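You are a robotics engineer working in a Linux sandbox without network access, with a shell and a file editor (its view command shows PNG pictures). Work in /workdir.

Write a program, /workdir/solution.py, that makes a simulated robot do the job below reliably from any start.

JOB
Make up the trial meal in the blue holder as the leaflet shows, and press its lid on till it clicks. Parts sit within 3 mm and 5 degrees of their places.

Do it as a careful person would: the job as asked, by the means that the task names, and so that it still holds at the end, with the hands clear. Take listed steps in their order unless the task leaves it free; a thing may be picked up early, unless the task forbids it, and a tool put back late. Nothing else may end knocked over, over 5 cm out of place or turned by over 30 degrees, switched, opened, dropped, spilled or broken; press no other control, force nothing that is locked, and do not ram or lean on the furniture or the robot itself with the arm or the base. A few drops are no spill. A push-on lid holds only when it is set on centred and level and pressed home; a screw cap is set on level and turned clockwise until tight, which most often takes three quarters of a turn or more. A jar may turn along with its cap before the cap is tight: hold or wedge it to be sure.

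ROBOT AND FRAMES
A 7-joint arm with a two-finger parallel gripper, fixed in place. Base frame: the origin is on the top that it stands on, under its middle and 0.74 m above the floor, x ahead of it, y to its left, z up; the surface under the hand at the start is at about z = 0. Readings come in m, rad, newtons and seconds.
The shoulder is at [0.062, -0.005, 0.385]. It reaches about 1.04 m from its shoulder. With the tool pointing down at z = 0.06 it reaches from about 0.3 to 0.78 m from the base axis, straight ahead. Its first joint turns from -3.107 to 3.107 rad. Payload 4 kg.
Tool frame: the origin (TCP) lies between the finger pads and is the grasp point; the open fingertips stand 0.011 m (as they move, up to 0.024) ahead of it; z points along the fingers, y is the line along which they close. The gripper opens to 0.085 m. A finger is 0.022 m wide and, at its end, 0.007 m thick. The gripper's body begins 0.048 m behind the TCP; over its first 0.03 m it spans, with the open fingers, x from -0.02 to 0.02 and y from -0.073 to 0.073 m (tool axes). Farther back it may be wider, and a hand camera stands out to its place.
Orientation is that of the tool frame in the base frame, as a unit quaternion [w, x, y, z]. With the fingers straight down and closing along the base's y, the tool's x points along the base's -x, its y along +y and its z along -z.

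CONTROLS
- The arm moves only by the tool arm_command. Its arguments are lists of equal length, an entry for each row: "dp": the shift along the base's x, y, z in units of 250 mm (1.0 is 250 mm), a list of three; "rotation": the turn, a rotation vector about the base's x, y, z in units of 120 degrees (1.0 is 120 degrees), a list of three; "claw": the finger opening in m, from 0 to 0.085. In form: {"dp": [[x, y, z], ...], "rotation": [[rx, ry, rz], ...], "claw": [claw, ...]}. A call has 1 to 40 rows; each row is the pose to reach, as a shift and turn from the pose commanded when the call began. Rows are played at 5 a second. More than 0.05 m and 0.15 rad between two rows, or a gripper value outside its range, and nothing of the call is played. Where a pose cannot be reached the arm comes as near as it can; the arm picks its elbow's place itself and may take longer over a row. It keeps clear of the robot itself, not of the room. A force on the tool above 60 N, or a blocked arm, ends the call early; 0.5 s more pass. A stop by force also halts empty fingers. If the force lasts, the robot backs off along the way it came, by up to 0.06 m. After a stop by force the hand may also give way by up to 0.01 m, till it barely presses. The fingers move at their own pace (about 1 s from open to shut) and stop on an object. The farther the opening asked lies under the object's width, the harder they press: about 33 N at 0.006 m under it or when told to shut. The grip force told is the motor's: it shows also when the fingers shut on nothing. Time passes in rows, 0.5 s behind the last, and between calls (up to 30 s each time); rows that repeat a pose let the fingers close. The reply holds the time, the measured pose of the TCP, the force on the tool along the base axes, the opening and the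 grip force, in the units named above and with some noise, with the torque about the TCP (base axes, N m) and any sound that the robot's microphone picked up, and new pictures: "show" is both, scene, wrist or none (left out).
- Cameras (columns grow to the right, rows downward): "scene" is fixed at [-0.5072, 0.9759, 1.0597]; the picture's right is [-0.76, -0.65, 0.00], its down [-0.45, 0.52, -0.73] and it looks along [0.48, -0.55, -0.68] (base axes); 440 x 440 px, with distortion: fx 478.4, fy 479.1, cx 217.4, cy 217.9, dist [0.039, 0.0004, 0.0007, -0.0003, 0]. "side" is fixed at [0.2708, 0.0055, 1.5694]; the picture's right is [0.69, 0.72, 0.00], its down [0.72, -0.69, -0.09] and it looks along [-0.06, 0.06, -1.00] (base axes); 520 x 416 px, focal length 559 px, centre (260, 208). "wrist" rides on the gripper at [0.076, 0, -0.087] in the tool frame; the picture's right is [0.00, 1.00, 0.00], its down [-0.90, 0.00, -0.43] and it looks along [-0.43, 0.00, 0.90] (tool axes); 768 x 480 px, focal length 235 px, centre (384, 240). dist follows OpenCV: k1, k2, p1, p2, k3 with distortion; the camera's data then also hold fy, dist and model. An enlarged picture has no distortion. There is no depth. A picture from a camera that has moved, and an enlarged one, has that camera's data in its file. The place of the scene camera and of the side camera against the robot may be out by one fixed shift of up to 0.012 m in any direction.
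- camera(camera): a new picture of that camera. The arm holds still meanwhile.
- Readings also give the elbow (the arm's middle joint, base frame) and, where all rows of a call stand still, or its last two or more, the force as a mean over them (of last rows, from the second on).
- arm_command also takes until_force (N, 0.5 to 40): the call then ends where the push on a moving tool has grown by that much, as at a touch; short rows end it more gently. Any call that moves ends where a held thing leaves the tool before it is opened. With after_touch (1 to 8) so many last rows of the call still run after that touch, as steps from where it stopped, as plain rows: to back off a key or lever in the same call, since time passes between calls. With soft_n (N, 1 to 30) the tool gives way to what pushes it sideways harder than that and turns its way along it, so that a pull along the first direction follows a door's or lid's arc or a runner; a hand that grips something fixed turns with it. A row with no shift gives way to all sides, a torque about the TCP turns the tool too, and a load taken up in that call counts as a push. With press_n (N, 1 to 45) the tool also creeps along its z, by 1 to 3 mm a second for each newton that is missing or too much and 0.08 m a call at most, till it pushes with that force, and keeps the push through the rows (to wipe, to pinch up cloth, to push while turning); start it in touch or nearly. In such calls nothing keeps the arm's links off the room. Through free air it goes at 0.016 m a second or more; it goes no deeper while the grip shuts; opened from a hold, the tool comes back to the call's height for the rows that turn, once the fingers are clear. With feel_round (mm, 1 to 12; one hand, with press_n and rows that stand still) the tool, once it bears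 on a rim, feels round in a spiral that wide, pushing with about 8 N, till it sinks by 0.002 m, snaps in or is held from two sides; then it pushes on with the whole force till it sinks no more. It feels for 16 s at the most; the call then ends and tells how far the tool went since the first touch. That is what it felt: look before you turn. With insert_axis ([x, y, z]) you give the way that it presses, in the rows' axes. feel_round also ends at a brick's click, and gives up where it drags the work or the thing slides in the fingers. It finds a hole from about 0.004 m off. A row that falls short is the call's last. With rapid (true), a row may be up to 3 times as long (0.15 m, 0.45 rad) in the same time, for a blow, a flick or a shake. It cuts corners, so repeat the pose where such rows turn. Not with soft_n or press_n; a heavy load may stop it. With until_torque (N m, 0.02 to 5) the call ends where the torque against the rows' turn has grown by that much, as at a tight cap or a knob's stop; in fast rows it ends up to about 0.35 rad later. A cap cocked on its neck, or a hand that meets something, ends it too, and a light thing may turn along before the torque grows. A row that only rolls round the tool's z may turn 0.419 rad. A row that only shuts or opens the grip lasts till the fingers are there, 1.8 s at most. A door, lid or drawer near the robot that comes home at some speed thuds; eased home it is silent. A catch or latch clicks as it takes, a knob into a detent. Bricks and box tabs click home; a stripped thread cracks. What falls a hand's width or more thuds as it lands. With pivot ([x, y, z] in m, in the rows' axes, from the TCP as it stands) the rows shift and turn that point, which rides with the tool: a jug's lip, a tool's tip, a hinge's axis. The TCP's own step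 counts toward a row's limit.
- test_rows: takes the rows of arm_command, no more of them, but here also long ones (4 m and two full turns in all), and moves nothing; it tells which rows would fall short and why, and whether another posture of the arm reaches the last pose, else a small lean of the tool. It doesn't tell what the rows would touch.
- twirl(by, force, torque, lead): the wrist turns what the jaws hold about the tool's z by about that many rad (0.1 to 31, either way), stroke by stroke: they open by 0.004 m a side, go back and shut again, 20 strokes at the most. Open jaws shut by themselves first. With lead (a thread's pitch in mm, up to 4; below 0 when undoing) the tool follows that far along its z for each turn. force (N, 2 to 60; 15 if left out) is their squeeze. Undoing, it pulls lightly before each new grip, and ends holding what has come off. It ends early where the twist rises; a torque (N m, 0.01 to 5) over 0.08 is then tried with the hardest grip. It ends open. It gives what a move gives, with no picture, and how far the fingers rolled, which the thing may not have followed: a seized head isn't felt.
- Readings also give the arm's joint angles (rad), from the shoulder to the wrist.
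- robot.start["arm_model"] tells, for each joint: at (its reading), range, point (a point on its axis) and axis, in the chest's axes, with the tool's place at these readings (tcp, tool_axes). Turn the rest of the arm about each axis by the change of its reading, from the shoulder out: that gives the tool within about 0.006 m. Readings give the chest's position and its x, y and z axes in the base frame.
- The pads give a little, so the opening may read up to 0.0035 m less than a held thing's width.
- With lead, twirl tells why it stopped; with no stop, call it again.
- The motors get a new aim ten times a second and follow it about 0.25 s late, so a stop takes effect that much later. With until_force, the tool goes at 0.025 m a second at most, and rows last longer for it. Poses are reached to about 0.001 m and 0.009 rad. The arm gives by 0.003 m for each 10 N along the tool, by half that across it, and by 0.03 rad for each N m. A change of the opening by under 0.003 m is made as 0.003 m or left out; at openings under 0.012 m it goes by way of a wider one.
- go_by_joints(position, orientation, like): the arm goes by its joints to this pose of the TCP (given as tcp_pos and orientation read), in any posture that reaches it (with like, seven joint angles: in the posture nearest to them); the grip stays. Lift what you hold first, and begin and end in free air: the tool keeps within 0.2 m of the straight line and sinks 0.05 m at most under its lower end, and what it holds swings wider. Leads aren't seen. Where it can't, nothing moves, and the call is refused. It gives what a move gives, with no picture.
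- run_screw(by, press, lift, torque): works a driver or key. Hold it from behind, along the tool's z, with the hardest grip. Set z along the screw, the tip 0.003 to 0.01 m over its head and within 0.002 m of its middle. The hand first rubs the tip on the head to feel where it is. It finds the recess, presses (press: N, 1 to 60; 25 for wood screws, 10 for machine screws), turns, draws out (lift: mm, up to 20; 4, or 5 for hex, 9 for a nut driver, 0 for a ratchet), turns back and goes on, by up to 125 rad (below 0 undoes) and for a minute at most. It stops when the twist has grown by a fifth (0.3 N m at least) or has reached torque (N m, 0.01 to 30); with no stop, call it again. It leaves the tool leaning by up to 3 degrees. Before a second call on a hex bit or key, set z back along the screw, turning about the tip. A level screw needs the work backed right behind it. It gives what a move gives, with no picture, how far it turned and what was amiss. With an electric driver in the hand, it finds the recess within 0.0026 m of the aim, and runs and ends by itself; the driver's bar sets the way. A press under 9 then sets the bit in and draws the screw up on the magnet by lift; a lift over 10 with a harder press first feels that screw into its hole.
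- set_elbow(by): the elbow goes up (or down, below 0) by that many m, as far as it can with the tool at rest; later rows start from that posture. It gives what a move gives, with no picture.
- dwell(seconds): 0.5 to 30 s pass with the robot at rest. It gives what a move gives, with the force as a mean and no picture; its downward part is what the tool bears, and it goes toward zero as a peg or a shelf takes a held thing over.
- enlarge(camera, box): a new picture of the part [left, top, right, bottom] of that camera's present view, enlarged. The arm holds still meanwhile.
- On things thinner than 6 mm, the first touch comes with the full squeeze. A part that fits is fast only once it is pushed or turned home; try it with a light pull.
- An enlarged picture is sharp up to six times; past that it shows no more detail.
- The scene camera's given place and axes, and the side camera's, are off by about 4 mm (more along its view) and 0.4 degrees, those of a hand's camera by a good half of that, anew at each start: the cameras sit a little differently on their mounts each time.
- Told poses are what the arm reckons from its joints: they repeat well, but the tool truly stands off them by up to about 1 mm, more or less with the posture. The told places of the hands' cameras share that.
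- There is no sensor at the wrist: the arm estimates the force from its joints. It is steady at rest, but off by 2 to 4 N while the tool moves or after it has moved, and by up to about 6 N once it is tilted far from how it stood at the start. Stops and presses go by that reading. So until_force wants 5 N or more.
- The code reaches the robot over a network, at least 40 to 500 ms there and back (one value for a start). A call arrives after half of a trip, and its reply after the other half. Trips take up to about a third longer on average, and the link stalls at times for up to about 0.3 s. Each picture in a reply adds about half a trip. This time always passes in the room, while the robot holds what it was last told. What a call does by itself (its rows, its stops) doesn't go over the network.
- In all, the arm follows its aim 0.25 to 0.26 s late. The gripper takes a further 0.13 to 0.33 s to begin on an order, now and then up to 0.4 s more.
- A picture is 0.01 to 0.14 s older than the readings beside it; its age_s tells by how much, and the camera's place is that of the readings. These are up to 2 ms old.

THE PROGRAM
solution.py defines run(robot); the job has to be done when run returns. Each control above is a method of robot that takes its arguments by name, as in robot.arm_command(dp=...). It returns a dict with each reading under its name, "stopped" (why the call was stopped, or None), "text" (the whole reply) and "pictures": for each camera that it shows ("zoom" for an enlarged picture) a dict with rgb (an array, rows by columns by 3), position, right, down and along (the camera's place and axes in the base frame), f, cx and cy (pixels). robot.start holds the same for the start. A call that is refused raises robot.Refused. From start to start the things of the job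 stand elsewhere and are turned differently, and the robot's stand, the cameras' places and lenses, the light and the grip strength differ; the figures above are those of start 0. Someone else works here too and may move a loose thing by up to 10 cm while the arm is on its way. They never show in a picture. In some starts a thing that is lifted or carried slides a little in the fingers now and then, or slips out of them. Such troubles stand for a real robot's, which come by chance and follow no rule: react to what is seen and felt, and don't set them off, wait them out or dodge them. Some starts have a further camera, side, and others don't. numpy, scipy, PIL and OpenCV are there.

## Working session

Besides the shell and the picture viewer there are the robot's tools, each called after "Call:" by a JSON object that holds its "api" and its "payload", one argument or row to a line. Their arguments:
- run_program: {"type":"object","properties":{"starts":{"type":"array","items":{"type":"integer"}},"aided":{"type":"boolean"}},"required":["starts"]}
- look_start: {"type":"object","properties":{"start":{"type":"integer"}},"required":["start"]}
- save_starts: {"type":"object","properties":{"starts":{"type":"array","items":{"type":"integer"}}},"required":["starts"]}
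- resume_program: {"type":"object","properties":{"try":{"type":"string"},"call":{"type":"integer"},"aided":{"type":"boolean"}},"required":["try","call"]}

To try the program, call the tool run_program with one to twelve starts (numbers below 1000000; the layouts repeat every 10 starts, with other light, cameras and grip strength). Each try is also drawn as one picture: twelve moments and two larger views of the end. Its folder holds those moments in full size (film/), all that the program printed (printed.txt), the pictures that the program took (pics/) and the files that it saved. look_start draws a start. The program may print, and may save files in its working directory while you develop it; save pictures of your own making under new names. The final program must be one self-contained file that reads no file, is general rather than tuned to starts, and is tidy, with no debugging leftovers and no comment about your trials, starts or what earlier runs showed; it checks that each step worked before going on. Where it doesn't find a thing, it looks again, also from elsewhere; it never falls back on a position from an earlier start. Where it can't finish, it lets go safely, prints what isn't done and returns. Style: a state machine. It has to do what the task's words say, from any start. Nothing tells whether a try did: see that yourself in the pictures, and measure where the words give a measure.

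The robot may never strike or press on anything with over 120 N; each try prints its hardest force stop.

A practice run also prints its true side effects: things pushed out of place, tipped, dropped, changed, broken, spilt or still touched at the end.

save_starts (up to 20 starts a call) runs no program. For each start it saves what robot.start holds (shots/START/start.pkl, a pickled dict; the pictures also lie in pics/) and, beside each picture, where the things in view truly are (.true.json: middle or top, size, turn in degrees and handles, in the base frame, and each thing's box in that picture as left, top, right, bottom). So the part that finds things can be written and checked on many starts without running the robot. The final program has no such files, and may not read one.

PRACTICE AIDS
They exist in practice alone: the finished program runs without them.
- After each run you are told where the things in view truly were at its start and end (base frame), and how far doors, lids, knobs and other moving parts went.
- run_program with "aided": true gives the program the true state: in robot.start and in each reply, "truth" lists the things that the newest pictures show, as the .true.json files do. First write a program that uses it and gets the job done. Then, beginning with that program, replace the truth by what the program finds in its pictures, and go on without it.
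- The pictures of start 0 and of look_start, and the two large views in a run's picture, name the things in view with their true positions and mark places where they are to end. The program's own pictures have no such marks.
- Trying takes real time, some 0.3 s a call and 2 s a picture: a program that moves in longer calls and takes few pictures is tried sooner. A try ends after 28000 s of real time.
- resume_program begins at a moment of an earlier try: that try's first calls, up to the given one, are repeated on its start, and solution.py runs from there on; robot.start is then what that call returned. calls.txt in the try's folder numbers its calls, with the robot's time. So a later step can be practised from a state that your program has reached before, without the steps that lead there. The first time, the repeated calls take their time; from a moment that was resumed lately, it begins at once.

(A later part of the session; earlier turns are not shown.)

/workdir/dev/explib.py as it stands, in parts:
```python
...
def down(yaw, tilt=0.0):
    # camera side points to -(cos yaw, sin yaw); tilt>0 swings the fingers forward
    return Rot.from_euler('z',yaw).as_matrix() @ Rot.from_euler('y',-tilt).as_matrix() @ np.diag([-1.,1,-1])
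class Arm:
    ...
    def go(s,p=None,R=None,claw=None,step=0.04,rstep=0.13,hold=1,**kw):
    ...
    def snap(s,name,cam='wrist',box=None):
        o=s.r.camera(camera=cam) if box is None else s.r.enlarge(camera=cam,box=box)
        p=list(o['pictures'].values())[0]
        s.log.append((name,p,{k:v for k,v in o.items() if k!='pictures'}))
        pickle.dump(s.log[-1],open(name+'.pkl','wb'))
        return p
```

View /workdir/runs/003_start0/film.png

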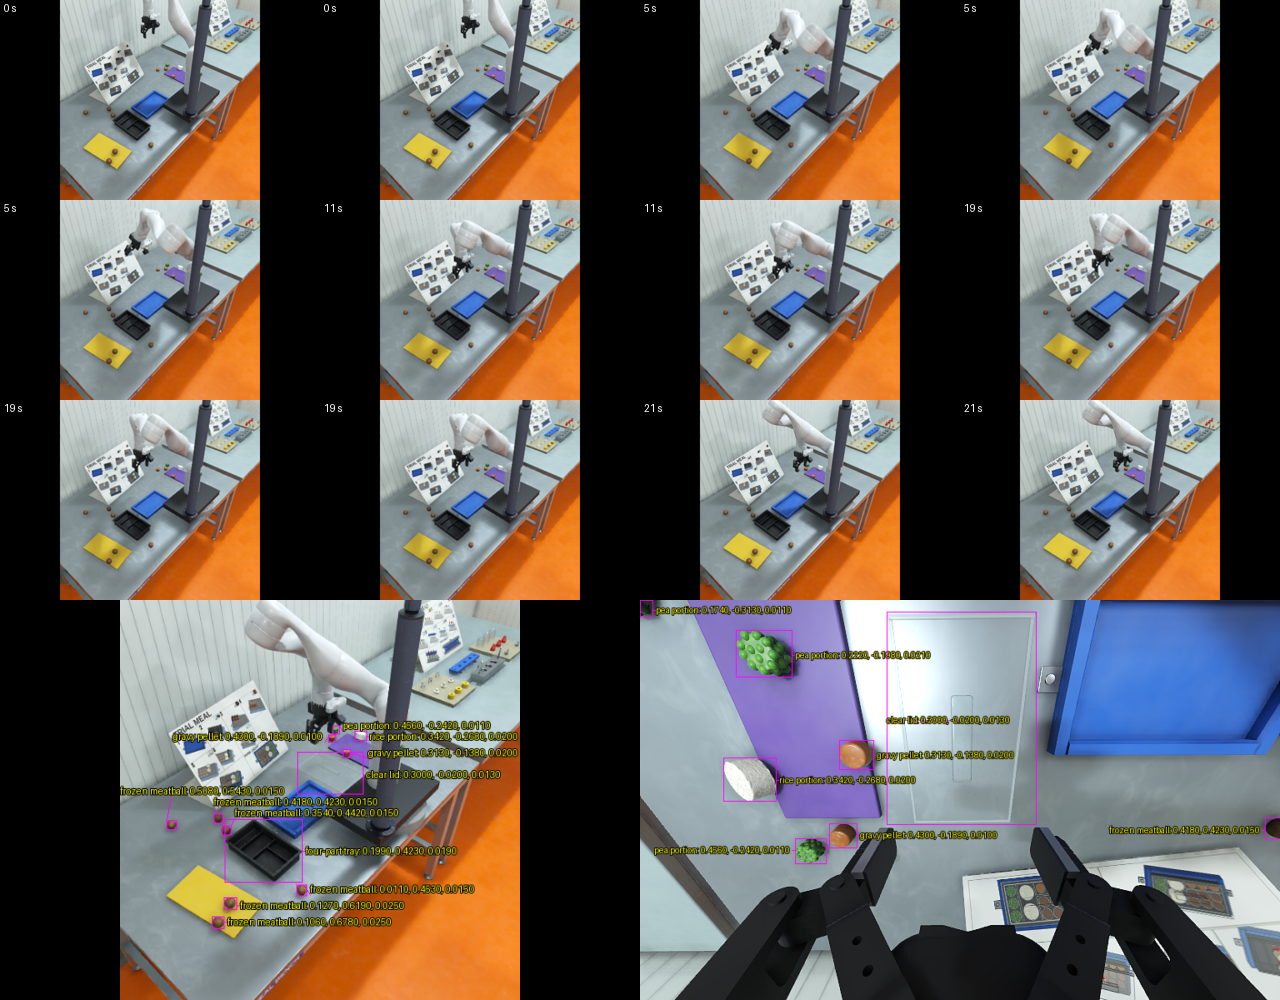

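```bash
cd /workdir; python3 -c "
import cv2,numpy as np
d='runs/003_start0/pics/'
L=lambda n: cv2.imread(d+n)[::-1,::-1]
cv2.imwrite('v/a.png',np.vstack([np.hstack([L('004_wrist.png'),L('005_zoom.png')])]))
cv2.imwrite('v/b.png',np.vstack([np.hstack([L('009_zoom.png'),L('008_zoom.png')]),np.hstack([L('007_zoom.png'),L('006_zoom.png')])]))
L=lambda n: cv2.imread(d+n)
cv2.imwrite('v/c.png',np.vstack([np.hstack([L('011_wrist.png'),L('014_wrist.png')]),np.hstack([L('018_wrist.png'),L('018_wrist.png')*0])]))
"
```

```text
(no output)
```

View /workdir/v/a.png

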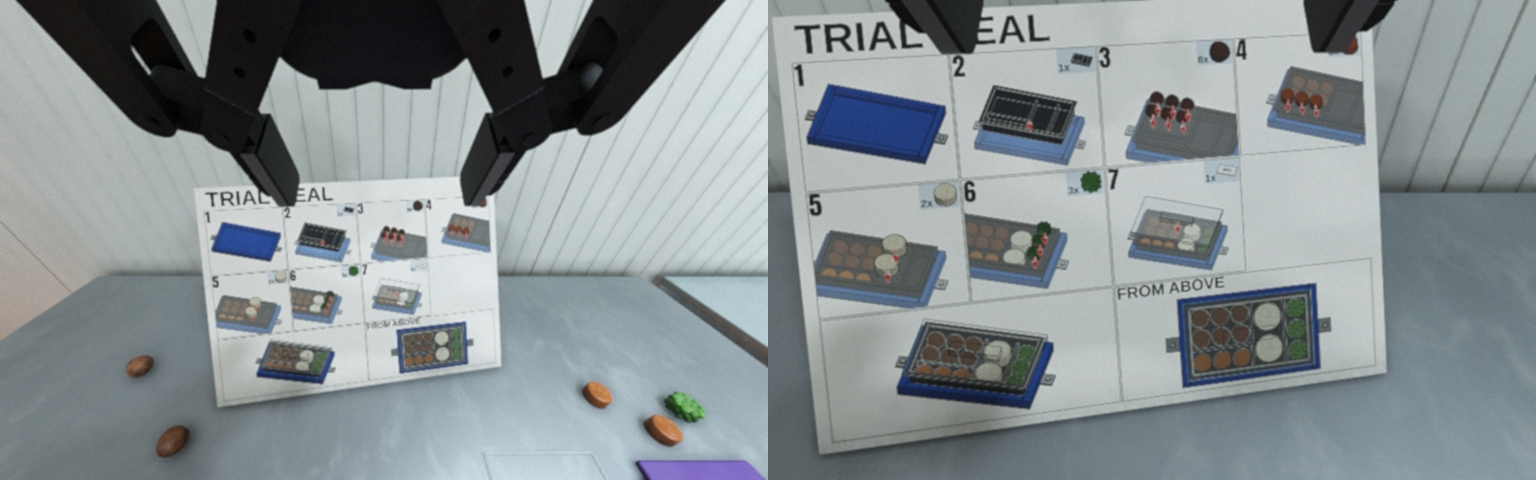

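View /workdir/v/b.png

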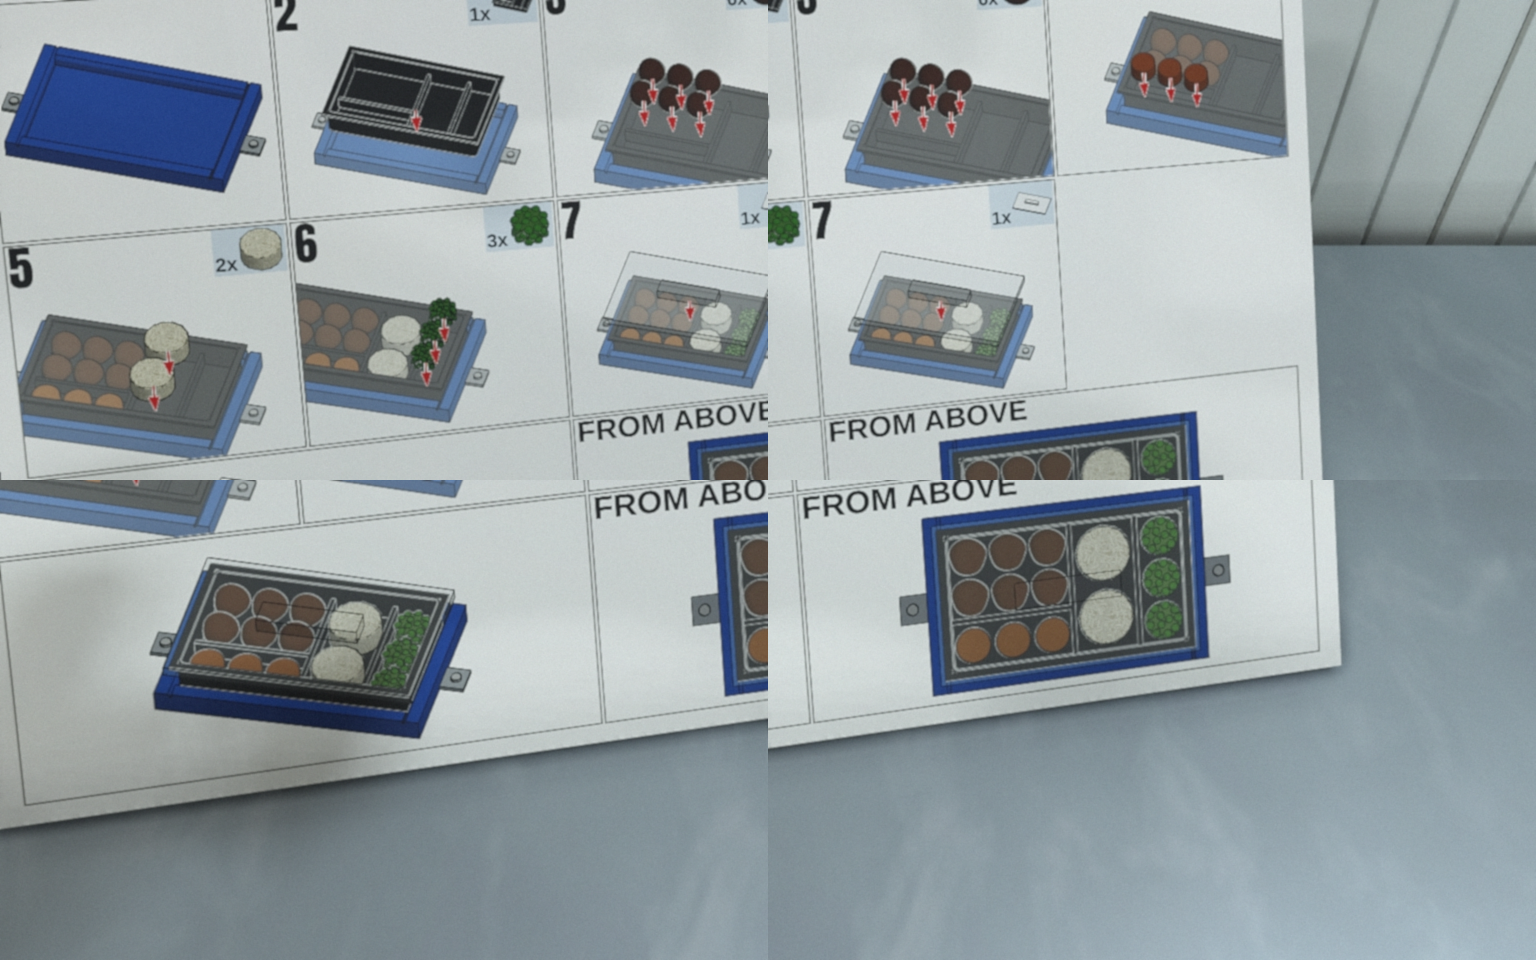

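View /workdir/v/c.png

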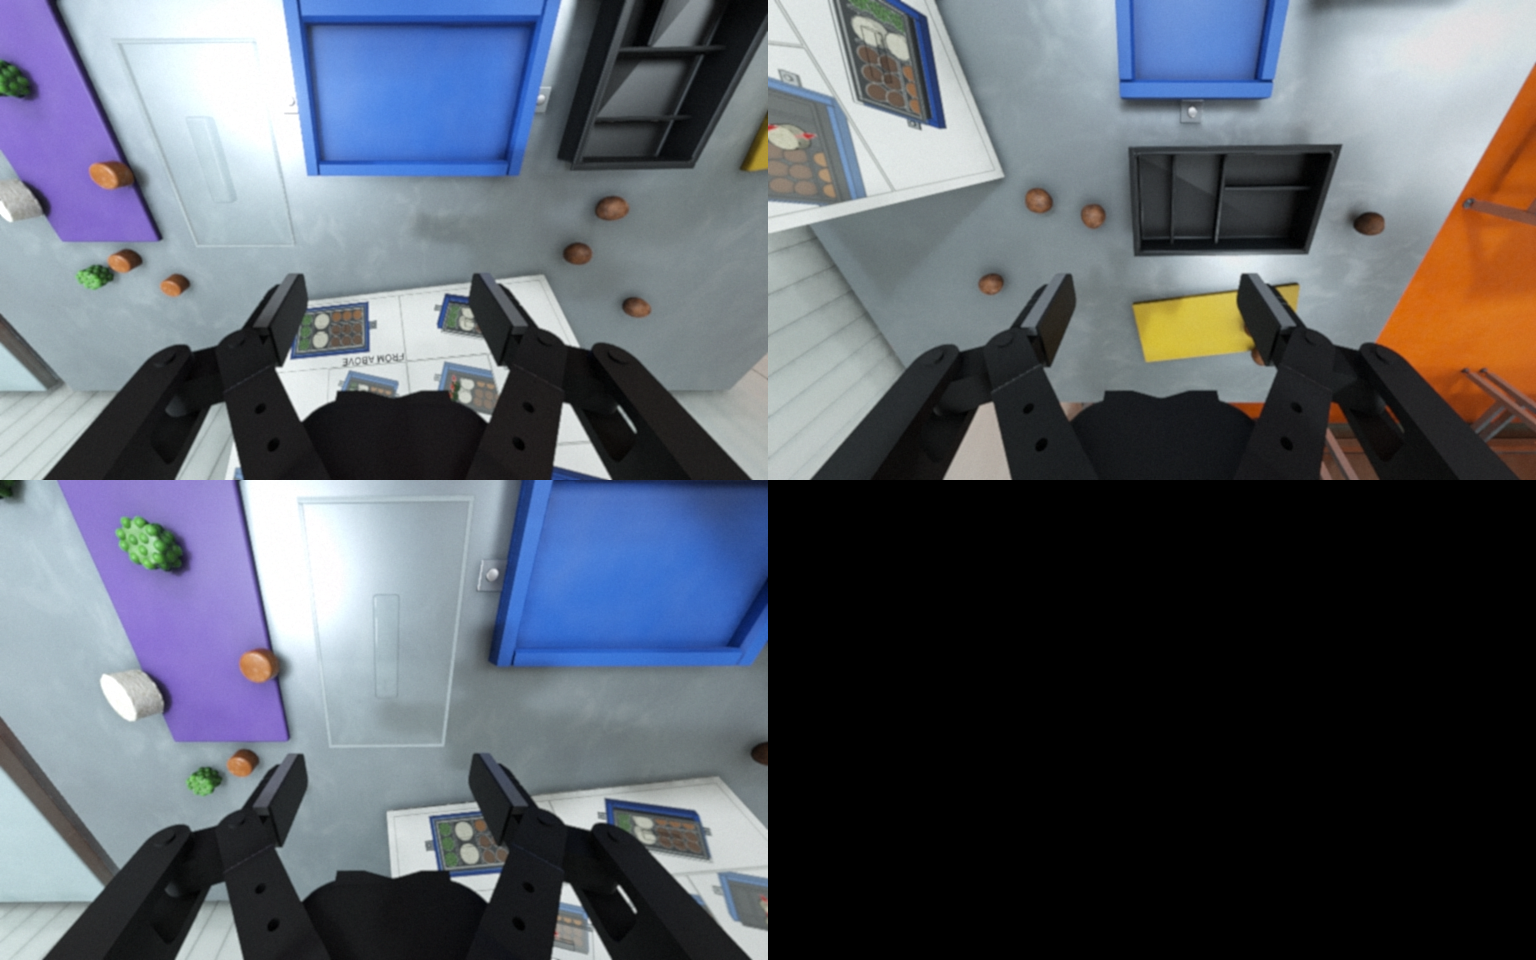

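```bash
cd /workdir; cat >> dev/explib.py <<'EOF'
def project(c,P):
    d=np.atleast_2d(P)-c['position']; z=d@c['along']
    return np.stack([c['cx']+c['f']*(d@c['right'])/z,c['cy']+c['f']*(d@c['down'])/z],1)
def wcam(p,R):
    return dict(position=p+R@np.array([0.076,0,-0.087]),right=R@np.array([0,1.,0]),down=R@np.array([-0.9027,0,-0.4302]),along=R@np.array([-0.4302,0,0.9027]),f=235.2,cx=384.,cy=240.)
def zbox(c,ctr,r):
    ctr=np.array(ctr); r=np.array(r)*np.ones(3)
    P=np.array([ctr+r*np.array([i,j,k]) for i in(-1,1) for j in (-1,1) for k in (-1,1)])
    u=project(c,P); lo=u.min(0); hi=u.max(0); W,H=(768,480) if 'rgb' not in c else c['rgb'].shape[1::-1]
    return [int(max(0,lo[0])),int(max(0,lo[1])),int(min(W,hi[0])),int(min(H,hi[1]))]
def zoom(a,name,ctr,r):
    return a.snap(name,box=zbox(wcam(a.p,a.R),ctr,r))
EOF
cat dev/explib.py > solution.py; cat >> solution.py <<'EOF'
def run(robot):
    a=Arm(robot)
    T=np.array([0.314,0.426,0.019])
    k=0
    for yaw,off,z in [(np.pi/2,[0,0.076],0.17),(np.pi/2,[0,-0.03],0.12),(np.pi/2,[0.09,0.06],0.12),(np.pi/2,[-0.09,0.06],0.12),(0,[-0.05,0],0.14),(0,[0.076,0],0.2),(np.pi,[0.05,0],0.14)]:
        a.go([T[0]+off[0],T[1]+off[1],z],down(yaw,0))
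        zoom(a,f'tray{k}',T,[0.112,0.068,0.02]); k+=1
    a.go([0.3,0.38,0.2],down(np.pi/2,0))
    a.go([0.314,0.27,0.05],down(np.pi/2,0.0))
    zoom(a,f'tray{k}',T,[0.112,0.068,0.02]); k+=1
    a.go([0.314,0.27,0.2])
    H=np.array([0.235,0.2,0.01]); k=0
    for yaw,off,z in [(0,[0.1,0],0.2),(0,[0.07,0.1],0.12),(np.pi/2,[0.076,0.0],0.2)]:
        a.go([H[0]+off[0],H[1]+off[1],z],down(yaw,0))
        zoom(a,f'holder{k}',H,[0.085,0.15,0.015]); k+=1
    a.go([0.36,0.15,0.3],down(0,0))
    a.go([0.44,0.12,0.27],down(0,0.55))
    p=a.snap('leaf')
    for i,b in enumerate([[184,20,584,300],[234,80,394,180],[274,80,434,180],[234,120,394,220],[274,120,434,220]]):
        a.snap(f'leafz{i}',box=b)
    a.go([0.36,0.05,0.3],down(0,0))
    L=np.array([0.305,-0.032,0.012]); k=0
    for yaw,off,z in [(0,[0.076,0],0.2),(0,[0.03,0.1],0.1),(-np.pi/2,[0.03,0.06],0.1),(-np.pi/2,[0.03,-0.076],0.14)]:
        a.go([L[0]+off[0],L[1]+off[1],z],down(yaw,0))
        zoom(a,f'lid{k}',L,[0.12,0.075,0.015]); k+=1
    a.go([0.408,-0.13,0.06],down(-np.pi/2,0)); zoom(a,'gravy',[0.408,-0.165,0.01],0.02)
    zoom(a,'rice',[0.233,-0.158,0.022],0.03)
    a.go([0.36,0.0,0.15],down(0,0))
    a.go([0.36,0.157,0.06],down(0,0)); zoom(a,'pea',[0.364,0.157,0.011],0.02)
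    a.go([0.33,0.3,0.2],down(np.pi/4,0))
    a.go([0.33,0.53,0.15],down(np.pi/2,0))
    a.go([0.33,0.53,0.08],down(np.pi/2,0));  zoom(a,'ball',[0.328,0.565,0.025],0.02)
    a.go([0.164,0.55,0.12],down(np.pi/2,0))
    a.go([0.164,0.60,0.04],down(np.pi/2,0));  zoom(a,'ball2',[0.164,0.724,0.015],0.02)
    a.go([0.2,0.6,0.3],down(np.pi/2,0),claw=0.03,hold=6)
    sc=robot.start['pictures']['scene']
    a.snap('grip0','scene',zbox(sc,a.p+[0,0,0.04],0.07))
    a.snap('gripw')
    a.go([0.2,0.6,0.3],down(0,0),claw=0.03,hold=6)
    a.snap('grip1','scene',zbox(sc,a.p+[0,0,0.04],0.07))
EOF
```

```text
(no output)
```

Call:
{"api": "run_program", "payload": {
  "starts": [3],
  "aided": true
}}

```text
start 3: the program ran to its end; ended at 85 s after 59 calls; force stops 0; side effects: none; picture: runs/004_start3/film.png
truly, at the start (base frame, m): four-part tray middle [0.314, 0.426, 0.019], turned -178.0 degrees; frozen meatball middle [0.362, 0.616, 0.025], turned -109.0 degrees; frozen meatball middle [0.328, 0.565, 0.025], turned 165.0 degrees; frozen meatball middle [0.164, 0.724, 0.015], turned 70.0 degrees; frozen meatball middle [0.383, 0.554, 0.025], turned -142.0 degrees; frozen meatball middle [0.537, 0.52, 0.015], turned 56.0 degrees; frozen meatball middle [0.273, 0.711, 0.015], turned -142.0 degrees; gravy pellet middle [0.164, -0.224, 0.02], turned 167.0 degrees; gravy pellet middle [0.408, -0.165, 0.01], turned -128.0 degrees; gravy pellet middle [0.46, -0.281, 0.01], turned -118.0 degrees; rice portion middle [0.233, -0.158, 0.022], turned -144.0 degrees; rice portion middle [0.052, -0.25, 0.022], turned 5.0 degrees; pea portion middle [0.18, -0.308, 0.016], turned -177.0 degrees; pea portion middle [0.364, 0.157, 0.011], turned 157.0 degrees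; pea portion middle [0.236, 0.238, 0.019], turned 0.0 degrees; clear lid middle [0.305, -0.032, 0.013], turned -1.0 degrees
truly, at the end (base frame, m): four-part tray middle [0.314, 0.426, 0.019], turned -178.0 degrees; frozen meatball middle [0.362, 0.616, 0.025], turned -109.0 degrees; frozen meatball middle [0.328, 0.565, 0.025], turned 165.0 degrees; frozen meatball middle [0.164, 0.724, 0.015], turned 70.0 degrees; frozen meatball middle [0.383, 0.554, 0.025], turned -142.0 degrees; frozen meatball middle [0.537, 0.52, 0.015], turned 56.0 degrees; frozen meatball middle [0.273, 0.711, 0.015], turned -142.0 degrees; gravy pellet middle [0.164, -0.224, 0.02], turned 167.0 degrees; gravy pellet middle [0.408, -0.165, 0.01], turned -128.0 degrees; gravy pellet middle [0.46, -0.281, 0.01], turned -118.0 degrees; rice portion middle [0.233, -0.158, 0.022], turned -144.0 degrees; rice portion middle [0.052, -0.25, 0.022], turned 5.0 degrees; pea portion middle [0.18, -0.308, 0.016], turned -177.0 degrees; pea portion middle [0.364, 0.157, 0.011], turned 157.0 degrees; pea portion middle [0.236, 0.238, 0.019], turned 0.0 degrees; clear lid middle [0.305, -0.032, 0.013], turned -1.0 degrees
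.0853 0.0 t 43.6
at [0.36 0.05 0.3 ] err mm [11.  -0.2 25.9] rot [  0.12   0.37 -78.72] q [-0.833, 0.885, -1.822, 1.988, 0.846, 1.489, 0.553] F [2.1, -0.2, 0.0] w 0.0853 0.1 t 47.6
at [ 0.381 -0.032  0.2  ] err mm [11.2  0.  26.1] rot [ -0.     0.37 -78.72] q [-0.97, 1.101, -1.66, 2.105, 1.115, 1.407, 0.649] F [-0.2, 0.8, -1.9] w 0.0853 0.1 t 49.4
at [0.335 0.068 0.1  ] err mm [10.6  0.5 26.6] rot [ -0.12   0.25 -78.72] q [-0.592, 1.199, -1.405, 2.327, 1.396, 1.199, 0.098] F [0.9, 0.9, 0.1] w 0.0853 0.1 t 51.5
at [0.335 0.028 0.1  ] err mm [11.4 -0.3 26.1] rot [  0.09   0.09 -78.64] q [-0.703, 1.065, -1.276, 2.347, 1.374, 1.021, -1.314] F [1.1, 2.0, -1.4] w 0.0853 0.0 t 55.4
at [ 0.335 -0.108  0.14 ] err mm [11.2 -0.2 26.3] rot [  0.18   0.18 -78.64] q [-1.213, 1.035, -1.414, 2.26, 1.22, 1.126, -0.726] F [0.1, 2.9, -0.8] w 0.0853 0.2 t 57.5
at [ 0.408 -0.13   0.06 ] err mm [11.   0.3 26.1] rot [  0.     0.18 -78.64] q [-1.072, 1.23, -1.213, 2.056, 1.41, 1.105, -0.684] F [0.6, 0.3, -0.3] w 0.0853 0.0 t 59.4
at [0.36 0.   0.15] err mm [11.1 -0.1 25.9] rot [ -0.    -0.37 -78.55] q [-0.859, 1.147, -1.553, 2.239, 1.244, 1.3, 0.436] F [1.7, -0.9, -1.7] w 0.0853 0.0 t 63.7
at [0.36  0.157 0.06 ] err mm [11.   0.3 26.5] rot [ -0.    -0.12 -78.72] q [-0.3, 1.302, -1.307, 2.168, 1.489, 1.208, -0.049] F [1.5, 1.2, 2.8] w 0.0853 0.1 t 65.6
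at [0.33 0.3  0.2 ] err mm [10.7  0.2 27. ] rot [ 1.600e-01 -7.000e-02 -7.861e+01] q [0.04, 1.141, -1.583, 1.869, 1.159, 1.459, 0.667] F [1.2, 0.7, 0.5] w 0.0853 0.1 t 68.4
at [0.33 0.53 0.15] err mm [10.8 -0.2 26.1] rot [ -0.18  -0.18 -78.64] q [0.602, 1.361, -1.485, 1.175, 1.344, 1.578, 1.571] F [0.7, -0.1, -0.5] w 0.0853 0.1 t 70.8
at [0.33 0.53 0.08] err mm [11.  -0.3 26.3] rot [ -0.18  -0.18 -78.64] q [0.595, 1.459, -1.431, 1.213, 1.415, 1.484, 1.545] F [-0.1, 1.3, -0.6] w 0.0853 0.0 t 72.2
at [0.164 0.55  0.12 ] err mm [10.9 -0.5 26.2] rot [ -0.18  -0.18 -78.64] q [0.81, 1.381, -1.461, 1.372, 1.361, 1.506, 1.175] F [1.7, 0.5, 0.3] w 0.0853 0.2 t 74.5
at [0.164 0.6   0.04 ] err mm [11.  -0.6 26.1] rot [ -0.26  -0.09 -78.64] q [0.916, 1.517, -1.391, 1.162, 1.447, 1.433, 1.274] F [1.7, -0.3, 0.7] w 0.0853 0.1 t 76.0
at [0.2 0.6 0.3] err mm [11.5 -0.3 26. ] rot [ -0.18  -0.18 -78.64] q [0.955, 1.169, -1.536, 0.841, 1.243, 1.813, 1.508] F [0.2, 0.1, -0.3] w 0.0304 0.1 t 79.7
at [0.2 0.6 0.3] err mm [11.3 -0.1 26.5] rot [ -0.12  -0.   -78.72] q [0.958, 1.112, -1.384, 0.841, 1.105, 1.744, -0.03] F [1.5, 0.8, 0.8] w 0.0304 0.1 t 85.0
```

```bash
cd /workdir; head -c 5000 runs/004_start3/printed.txt
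```

```text
at [0.314 0.502 0.17 ] err mm [-0.5  0.2  0.3] rot [-0.08 -0.24  0.16] q [0.681, 1.019, -0.873, 1.36, 0.81, 1.134, 3.058] F [1.5, 0.6, 1.0] w 0.0853 0.1 t 3.5
at [0.314 0.396 0.12 ] err mm [-1.  -0.1  0.1] rot [0.   0.   0.16] q [0.504, 0.962, -0.827, 1.751, 0.915, 0.866, 2.953] F [0.3, 2.6, 0.1] w 0.0853 0.1 t 5.4
at [0.404 0.486 0.12 ] err mm [-0.3  0.  -0.3] rot [-0.08  0.08  0.16] q [0.468, 1.37, -1.319, 1.232, 1.293, 1.408, 3.063] F [-0.6, -0.6, -0.4] w 0.0853 0.1 t 7.6
at [0.224 0.486 0.12 ] err mm [-0.2 -0.3 -0.2] rot [-0.   -0.16  0.16] q [0.632, 1.304, -1.314, 1.585, 1.3, 1.321, 2.566] F [2.8, -0.6, -0.5] w 0.0853 0.1 t 9.9
at [0.264 0.426 0.14 ] err mm [0.  0.1 0.8] rot [-0.11 -0.11  0.11] q [0.496, 1.11, -1.162, 1.73, 1.136, 1.138, 1.114] F [0.3, -0.6, -0.2] w 0.0853 0.2 t 13.8
at [0.39  0.426 0.2  ] err mm [-0.5 -0.7 -0.2] rot [-0.11  0.    0.23] q [0.351, 1.112, -1.236, 1.433, 1.056, 1.339, 1.503] F [0.8, 1.3, -0.4] w 0.0853 0.0 t 15.9
at [0.364 0.426 0.14 ] err mm [10.9 -0.2 26.2] rot [  0.    0.5 -78.8] q [0.347, 1.552, -1.794, 1.496, 1.564, 1.791, 3.061] F [2.4, 0.2, 0.0] w 0.0853 0.2 t 20.3
at [0.3  0.38 0.2 ] err mm [11.4 -0.5 25.8] rot [  0.26   0.09 -78.75] q [0.276, 1.274, -1.67, 1.721, 1.265, 1.618, 1.319] F [-0.3, -0.3, -1.8] w 0.0853 0.1 t 24.1
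at [0.314 0.27  0.05 ] err mm [10.6 -0.8 26. ] rot [  0.09   0.09 -78.75] q [0.019, 1.52, -1.478, 2.072, 1.571, 1.463, 1.25] F [1.5, 0.5, -0.8] w 0.0853 0.0 t 26.1
at [0.314 0.27  0.2  ] err mm [11.5 -0.2 26.5] rot [  0.18  -0.   -78.75] q [-0.005, 1.26, -1.747, 1.974, 1.218, 1.604, 1.337] F [-0.4, 0.3, -0.4] w 0.0853 0.0 t 28.2
at [0.335 0.2   0.2  ] err mm [11.1 -0.4 26.2] rot [  0.    -0.12 -78.8 ] q [-0.251, 1.038, -1.58, 2.063, 1.091, 1.337, 0.01] F [-0.5, 0.5, -0.4] w 0.0853 0.0 t 31.7
at [0.305 0.3   0.12 ] err mm [11.1 -0.1 26.4] rot [ -0.12  -0.25 -78.72] q [0.108, 1.171, -1.365, 1.993, 1.272, 1.237, -0.239] F [1.2, 0.8, 0.2] w 0.0853 0.1 t 33.8
at [0.311 0.2   0.2  ] err mm [11.1 -0.2 26.1] rot [  0.     0.   -78.64] q [-0.197, 1.23, -1.785, 2.122, 1.171, 1.566, 1.381] F [1.7, 0.8, -0.5] w 0.0853 0.1 t 37.8
at [0.36 0.15 0.3 ] err mm [11.3  0.  26.3] rot [  0.    0.  -78.8] q [-0.494, 0.859, -1.723, 1.904, 0.852, 1.466, 0.34] F [0.6, 0.3, -1.4] w 0.0853 0.0 t 41.6
at [0.44 0.12 0.27] err mm [11.5  0.5 26. ] rot [ 4.095e+01  2.000e-02 -6.699e+01] q [-0.572, 0.742, -1.616, 2.278, 1.464, 1.161, -0.042] F [0.6, 1.2, 1.3] w 0.0853 0.0 t 43.6
at [0.36 0.05 0.3 ] err mm [11.  -0.2 25.9] rot [  0.12   0.37 -78.72] q [-0.833, 0.885, -1.822, 1.988, 0.846, 1.489, 0.553] F [2.1, -0.2, 0.0] w 0.0853 0.1 t 47.6
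at [ 0.381 -0.032  0.2  ] err mm [11.2  0.  26.1] rot [ -0.     0.37 -78.72] q [-0.97, 1.101, -1.66, 2.105, 1.115, 1.407, 0.649] F [-0.2, 0.8, -1.9] w 0.0853 0.1 t 49.4
at [0.335 0.068 0.1  ] err mm [10.6  0.5 26.6] rot [ -0.12   0.25 -78.72] q [-0.592, 1.199, -1.405, 2.327, 1.396, 1.199, 0.098] F [0.9, 0.9, 0.1] w 0.0853 0.1 t 51.5
at [0.335 0.028 0.1  ] err mm [11.4 -0.3 26.1] rot [  0.09   0.09 -78.64] q [-0.703, 1.065, -1.276, 2.347, 1.374, 1.021, -1.314] F [1.1, 2.0, -1.4] w 0.0853 0.0 t 55.4
at [ 0.335 -0.108  0.14 ] err mm [11.2 -0.2 26.3] rot [  0.18   0.18 -78.64] q [-1.213, 1.035, -1.414, 2.26, 1.22, 1.126, -0.726] F [0.1, 2.9, -0.8] w 0.0853 0.2 t 57.5
at [ 0.408 -0.13   0.06 ] err mm [11.   0.3 26.1] rot [  0.     0.18 -78.64] q [-1.072, 1.23, -1.213, 2.056, 1.41, 1.105, -0.684] F [0.6, 0.3, -0.3] w 0.0853 0.0 t 59.4
at [0.36 0.   0.15] err mm [11.1 -0.1 25.9] rot [ -0.    -0.37 -78.55] q [-0.859, 1.147, -1.553, 2.239, 1.244, 1.3, 0.436] F [1.7, -0.9, -1.7] w 0.0853 0.0 t 63.7
at [0.36  0.157 0.06 ] err mm [11.   0.3 26.5] rot [ -0.    -0.12 -78.72] q [-0.3, 1.302, -1.307, 2.168, 1.489, 1.208, -0.049] F [1.5, 1.2, 2.8] w 0.0853 0.1 t 65.6
at [0.33 0.3  0.2 ] err mm [10.7  0.2 27. ] rot [ 1.600e-01 -7.000e-02 -7.861e+01] q [0.04, 1.141, -1.583, 1.869, 1.159, 1.459, 0.667] F [1.2, 0.7, 0.5] w 0.0853 0.1 t 68.4
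at [0.33 0.53 0.15] err mm [10.8 -0.2 26.1] rot [ -0.18  -0.18 -78.64] q [0.602, 1.361, -1.485, 1.175, 1.344, 1.578, 1.571] F [0.7, -0.1, -0.5] w 0.0853 0.1 t 70.8
at [0.33 0.53 0.08] err mm [11.  -0.3 26.3] rot [ -0.18  -0.18 -78.64] q [0.595, 1.459, -1.431, 1.213, 1.415, 1.484, 1.545] F [-0.1, 1.3, -0.6] w 0.0853 0.0 t 72.2
at [0.164 0.55  0.12 ] err mm [10.9 -0.5 26.2] rot [ -0.18  -0.18 -78.64] q [0.81, 1.381, -1.461, 1.372, 1.361, 1.506, 1.175] F [1.7, 0.5, 0.3] w 0.0853 0.2 t 74.5
at [0.164 0.6   0.04 ] err mm [11.  -0.6 26.1] rot [ -0.26  -0.09 -78.64] q [0.916, 1.517, -1.391, 1.162, 1.447, 1.433, 1.274] F [1.7, -0.3, 0.7] w 0.0853 0.1 t 76.0
at [0.2 0.6 0.3] err mm [11.5 -0.3 26. ] rot [ -0.18  -0.18 -78.64] q [0.955, 1.169, -1.536, 0.841, 1.243, 1.813, 1.508] F [0.2, 0.1, -0.3] w 0.0304 0.1 t 79.7
at [0.2 0.6 0.3] err mm [11.3 -0.1 26.5] rot [ -0.12  -0.   -78.72] q [0.958, 1.112, -1.384, 0.841, 1.105, 1.744, -0.03] F [1.5, 0.8, 0.8] w 0.0304 0.1 t 85.0
```

```bash
cd /workdir; cat > dev/mont.py <<'EOF'
import sys,cv2,numpy as np,pickle
def load(f):
    if f.endswith('.pkl'): return np.ascontiguousarray(pickle.load(open(f,'rb'))[1]['rgb'][:,:,::-1])
    return cv2.imread(f)
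def mont(out,files,cols=2,gamma=1.0,scale=1.0):
    ims=[load(f) if isinstance(f,str) else f for f in files]
    if gamma!=1: ims=[(255*(i/255.)**gamma).astype(np.uint8) for i in ims]
    if scale!=1: ims=[cv2.resize(i,None,fx=scale,fy=scale,interpolation=cv2.INTER_AREA if scale<1 else cv2.INTER_CUBIC) for i in ims]
    H=max(i.shape[0] for i in ims);W=max(i.shape[1] for i in ims)
    rows=(len(ims)+cols-1)//cols
    M=np.zeros((rows*H,cols*W,3),np.uint8)
    for k,i in enumerate(ims):
        i=i.copy()
        if isinstance(files[k],str): cv2.putText(i,files[k].split('/')[-1],(4,14),0,0.5,(0,0,255),1)
        M[k//cols*H:k//cols*H+i.shape[0],k%cols*W:k%cols*W+i.shape[1]]=i
    cv2.imwrite(out,M)
if __name__=='__main__':
    mont(sys.argv[1],sys.argv[5:],int(sys.argv[2]),float(sys.argv[3]),float(sys.argv[4]))
EOF
d=runs/004_start3; python3 dev/mont.py v/a.png 2 0.5 1 $d/tray[0-5].pkl;  python3 dev/mont.py v/b.png 2 1 1 $d/grip*.pkl $d/holder0.pkl
```

```text
(no output)
```

View /workdir/v/a.png

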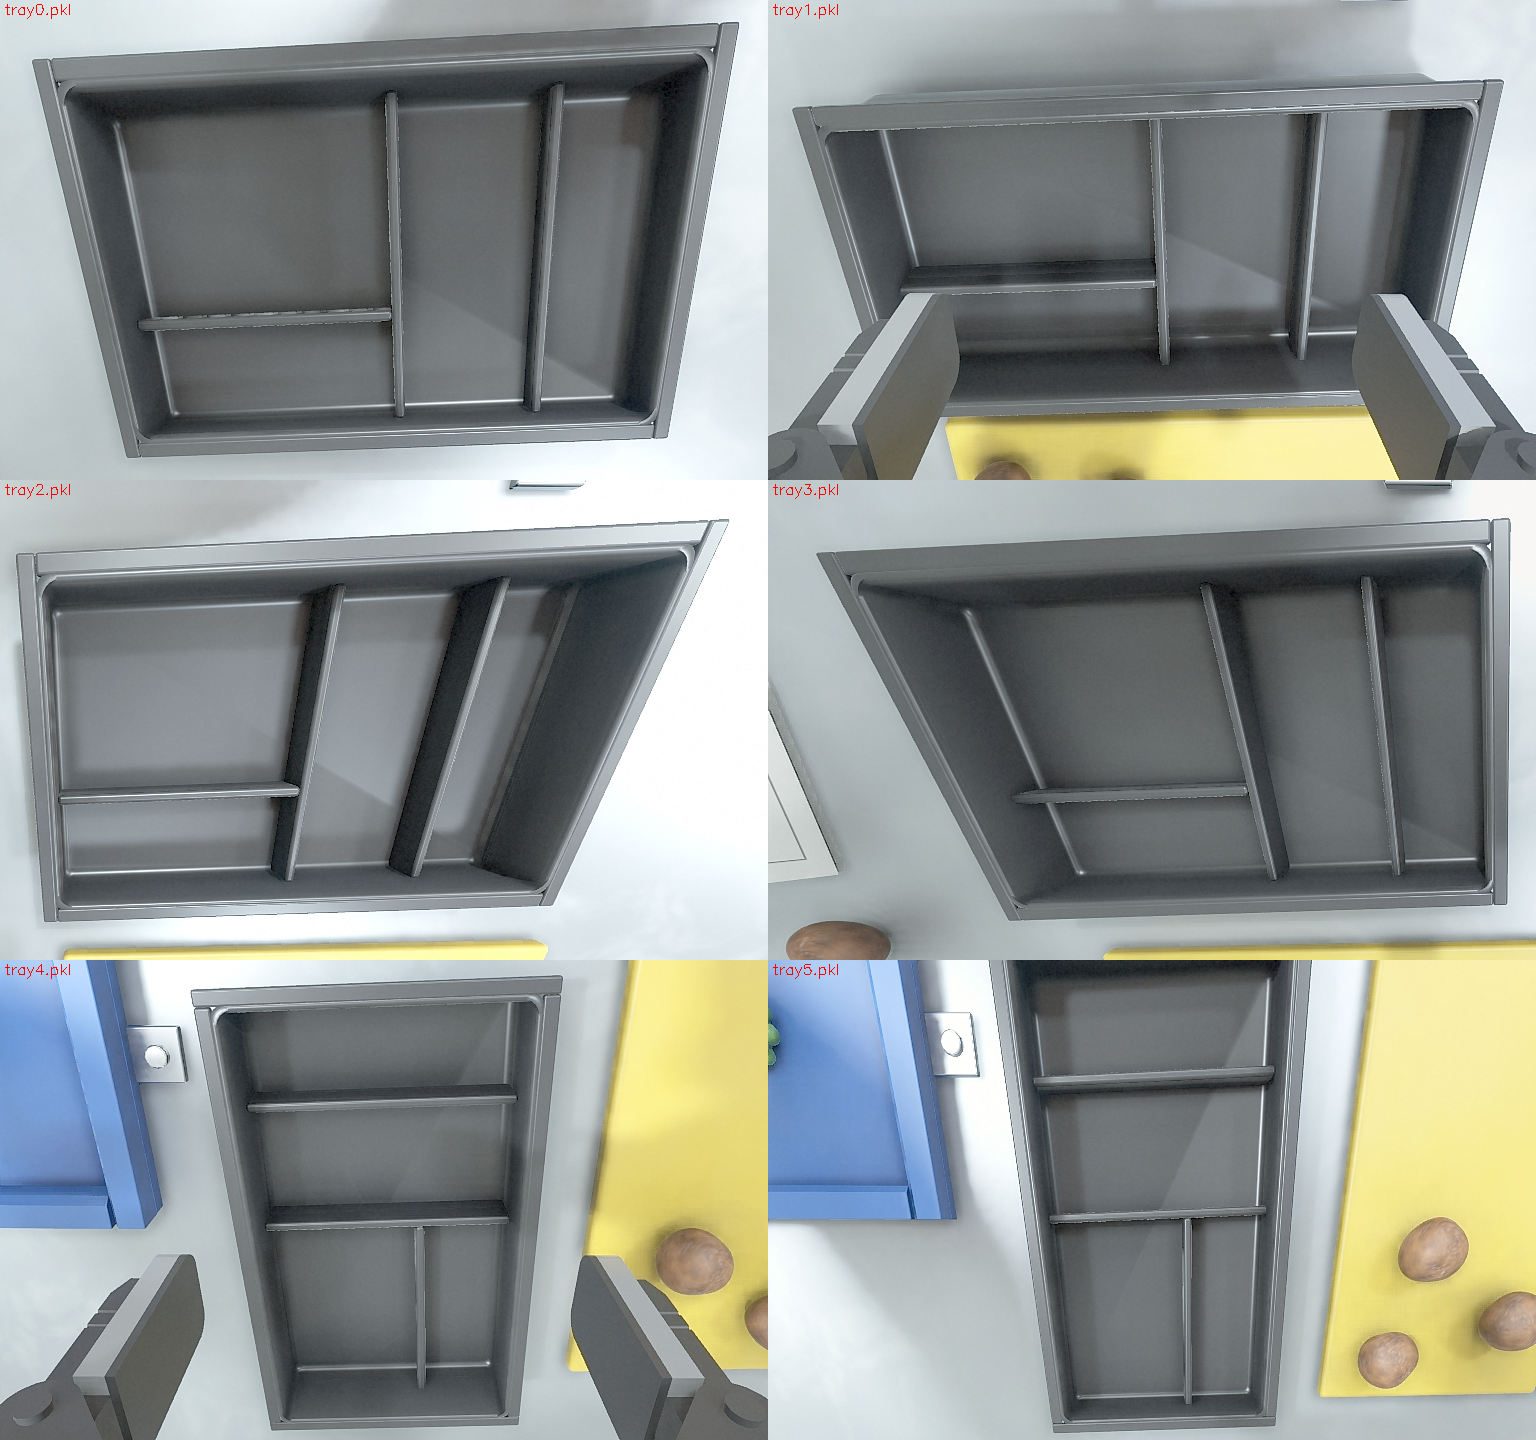

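View /workdir/v/b.png

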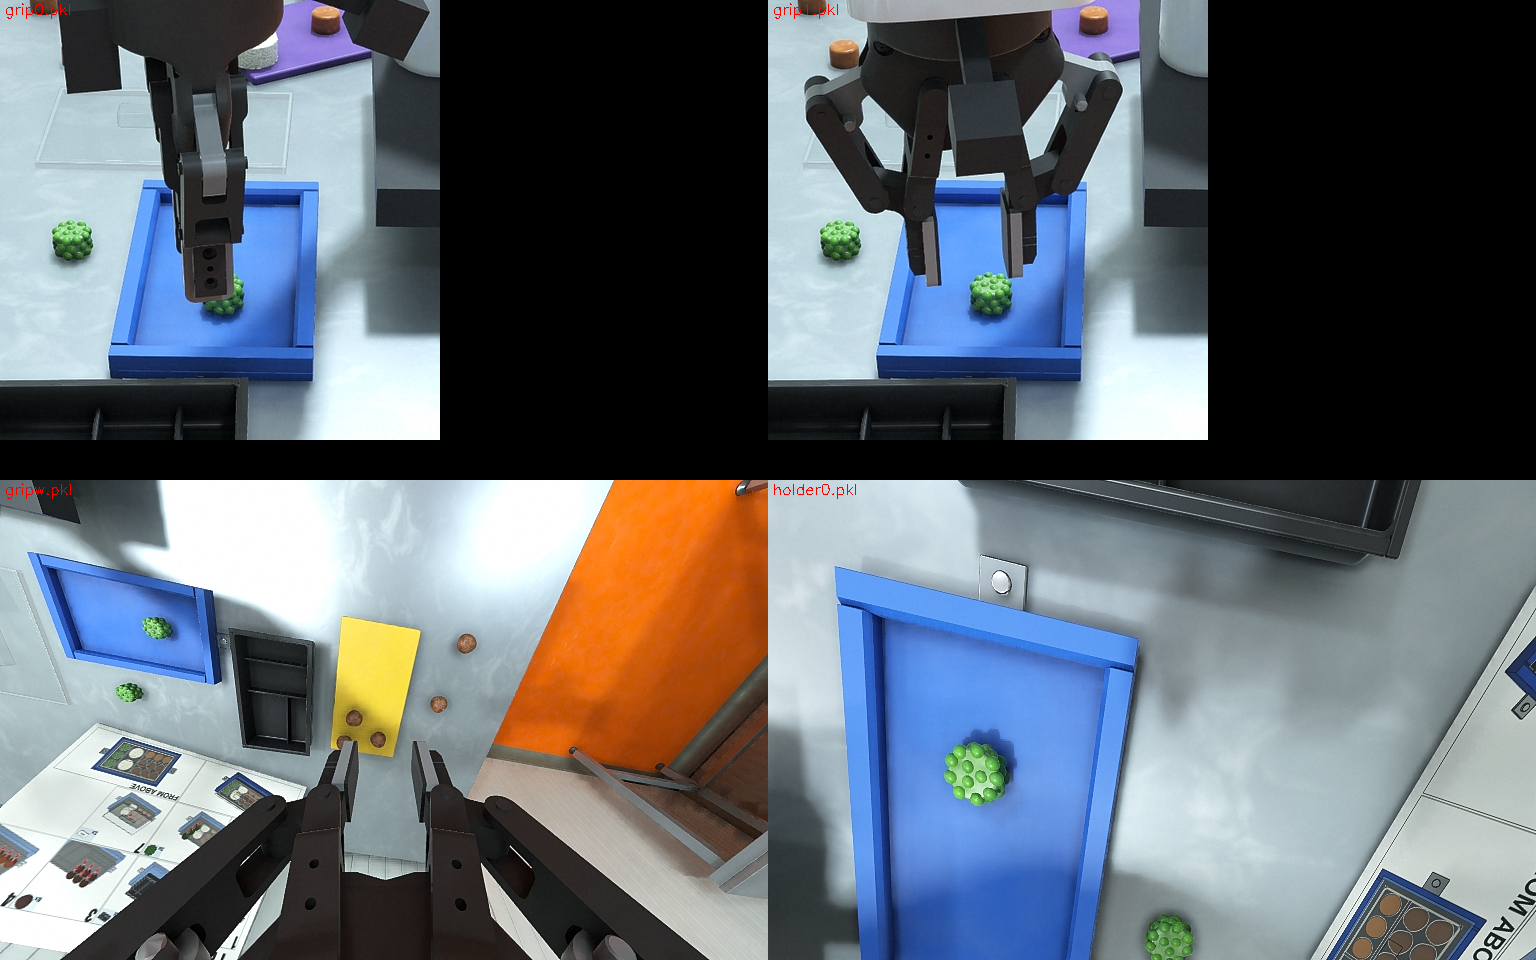

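```bash
cd /workdir; cat > dev/geo.py <<'EOF'
import numpy as np,pickle,cv2
def L(f): return pickle.load(open(f,'rb'))[1]
def ray(c,u,v):
    d=c['along']+c['right']*(u-c['cx'])/c['f']+c['down']*(v-c['cy'])/c['f']; return d/np.linalg.norm(d)
def tri(obs):
    A=np.zeros((3,3));b=np.zeros(3)
    for c,u,v in obs:
        d=ray(c,u,v);M=np.eye(3)-np.outer(d,d);A+=M;b+=M@c['position']
    P=np.linalg.solve(A,b)
    return P,[np.linalg.norm(np.cross(ray(c,u,v),P-c['position'])) for c,u,v in obs]
def proj(c,P):
    d=np.atleast_2d(P)-c['position']; z=d@c['along']
    return np.stack([c['cx']+c['f']*(d@c['right'])/z,c['cy']+c['f']*(d@c['down'])/z],-1)
def rect(c,O,ex,ey,w,h,res):
    xs=(np.arange(int(w/res))+0.5)*res-w/2; ys=(np.arange(int(h/res))+0.5)*res-h/2
    P=np.array(O)+xs[None,:,None]*np.array(ex)-ys[:,None,None]*np.array(ey)
    u=proj(c,P.reshape(-1,3)).reshape(len(ys),len(xs),2).astype(np.float32)-0.5
    return cv2.remap(c['rgb'],u[...,0],u[...,1],cv2.INTER_CUBIC)
EOF
python3 -c "
import sys; sys.path.insert(0,'dev')
from geo import *
d='runs/004_start3/'
c=[L(d+f'tray{i}.pkl') for i in range(6)]
off=[(0,0),(768,0),(0,480),(768,480),(0,960),(768,960)]
pts={
'A':{0:(33,60),1:(793,107),2:(17,553),3:(817,553),4:(272,1429),5:(1054,1431)},
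'B':{0:(738,22),1:(1503,80),2:(729,519),3:(1509,519),4:(191,990)},
'C':{0:(667,437),2:(552,905),3:(1507,904),4:(562,977)},
'D':{0:(127,457),2:(45,921),3:(1009,920),4:(519,1423),5:(1275,1425)},
'd1a':{0:(391,94),2:(340,587),3:(1206,585),4:(267,1227),5:(1051,1220)},
'd1b':{0:(400,415),1:(1165,363),2:(289,879),3:(1274,879),4:(508,1219),5:(1264,1210)},
'd2a':{0:(558,86),2:(505,579),3:(1366,578),4:(249,1108),5:(1036,1082)},
'd2b':{0:(537,410),1:(1302,358),2:(415,875),3:(1396,874),4:(516,1098),5:(1273,1071)},
'd3a':{0:(140,325),1:(903,290),2:(61,798),3:(1015,799),4:(421,1386),5:(1189,1403)},
'd3b':{0:(390,316),1:(1154,283),2:(297,790),3:(1248,790),4:(419,1229),5:(1187,1219)},
'floorA':{0:(117,124),2:(58,614),3:(967,613)},
'floorD':{0:(175,413),2:(70,874),3:(1082,875),4:(488,1363),5:(1249,1392)},
}
P={}
for k,o in pts.items():
    P[k],e=tri([(c[i],u-off[i][0]+.5,v-off[i][1]+.5) for i,(u,v) in o.items()]); print(k,np.round(P[k]*1000,1),np.round(np.array(e)*1000,1))
O=(P['A']+P['B']+P['C']+P['D'])/4; ex=(P['B']+P['C']-P['A']-P['D']); ex/=np.linalg.norm(ex); ey=np.cross([0,0,1],ex); ey/=np.linalg.norm(ey); ez=np.cross(ex,ey)
print(O,ex)
for k in P: print(k,np.round(np.array([ex,ey,ez])@(P[k]-O)*1000+[0,0,38],1))
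"
```

```text
A [423.5 368.6  35. ] [0.4 0.9 0.9 0.6 1.4 1.4]
B [210.3 360.1  36.1] [0.1 0.6 0.7 0.3 1.4]
C [205.6 485.1  37.4] [0.3 0.1 0.6 1. ]
D [418.6 494.3  35.6] [0.7 0.6 1.1 1.2 1.1]
d1a [313.7 373.5  18.8] [0.5 0.7 1.1 0.8 1.5]
d1b [309.2 481.   18.7] [0.5 0.4 0.8 0.5 1.4 0.7]
d2a [257.7 371.5  19.2] [0.4 1.  1.  0.7 1.6]
d2b [253.2 478.7  19.2] [0.7 0.8 0.6 0.9 1.2 1.3]
d3a [411.8 446.   17.6] [0.5 0.7 1.1 0.5 1.  1.8]
d3b [313.7 442.2  18.6] [0.3 0.5 0.8 1.  1.3 1.1]
floorA [412.1 378.6   5.5] [0.1 0.  0.1]
floorD [408.5 483.9   4.7] [1.3 0.8 0.6 0.7 1.9]
[0.31452947 0.4270193  0.03602906] [-0.99911744 -0.04145688  0.00675856]
A [-106.5   62.9   37.7]
B [106.9  62.6  37.4]
C [106.4 -62.6  38.6]
D [-106.8  -62.9   38.3]
d1a [ 2.9 53.5 20.7]
d1b [  3.  -54.2  20.7]
d2a [58.9 53.1 20.8]
d2b [ 59.  -54.2  20.7]
d3a [-98.1 -15.   20.2]
d3b [  0.1 -15.2  20.5]
floorA [-95.7  52.4   8.2]
floorD [-96.4 -53.    7.4]
```

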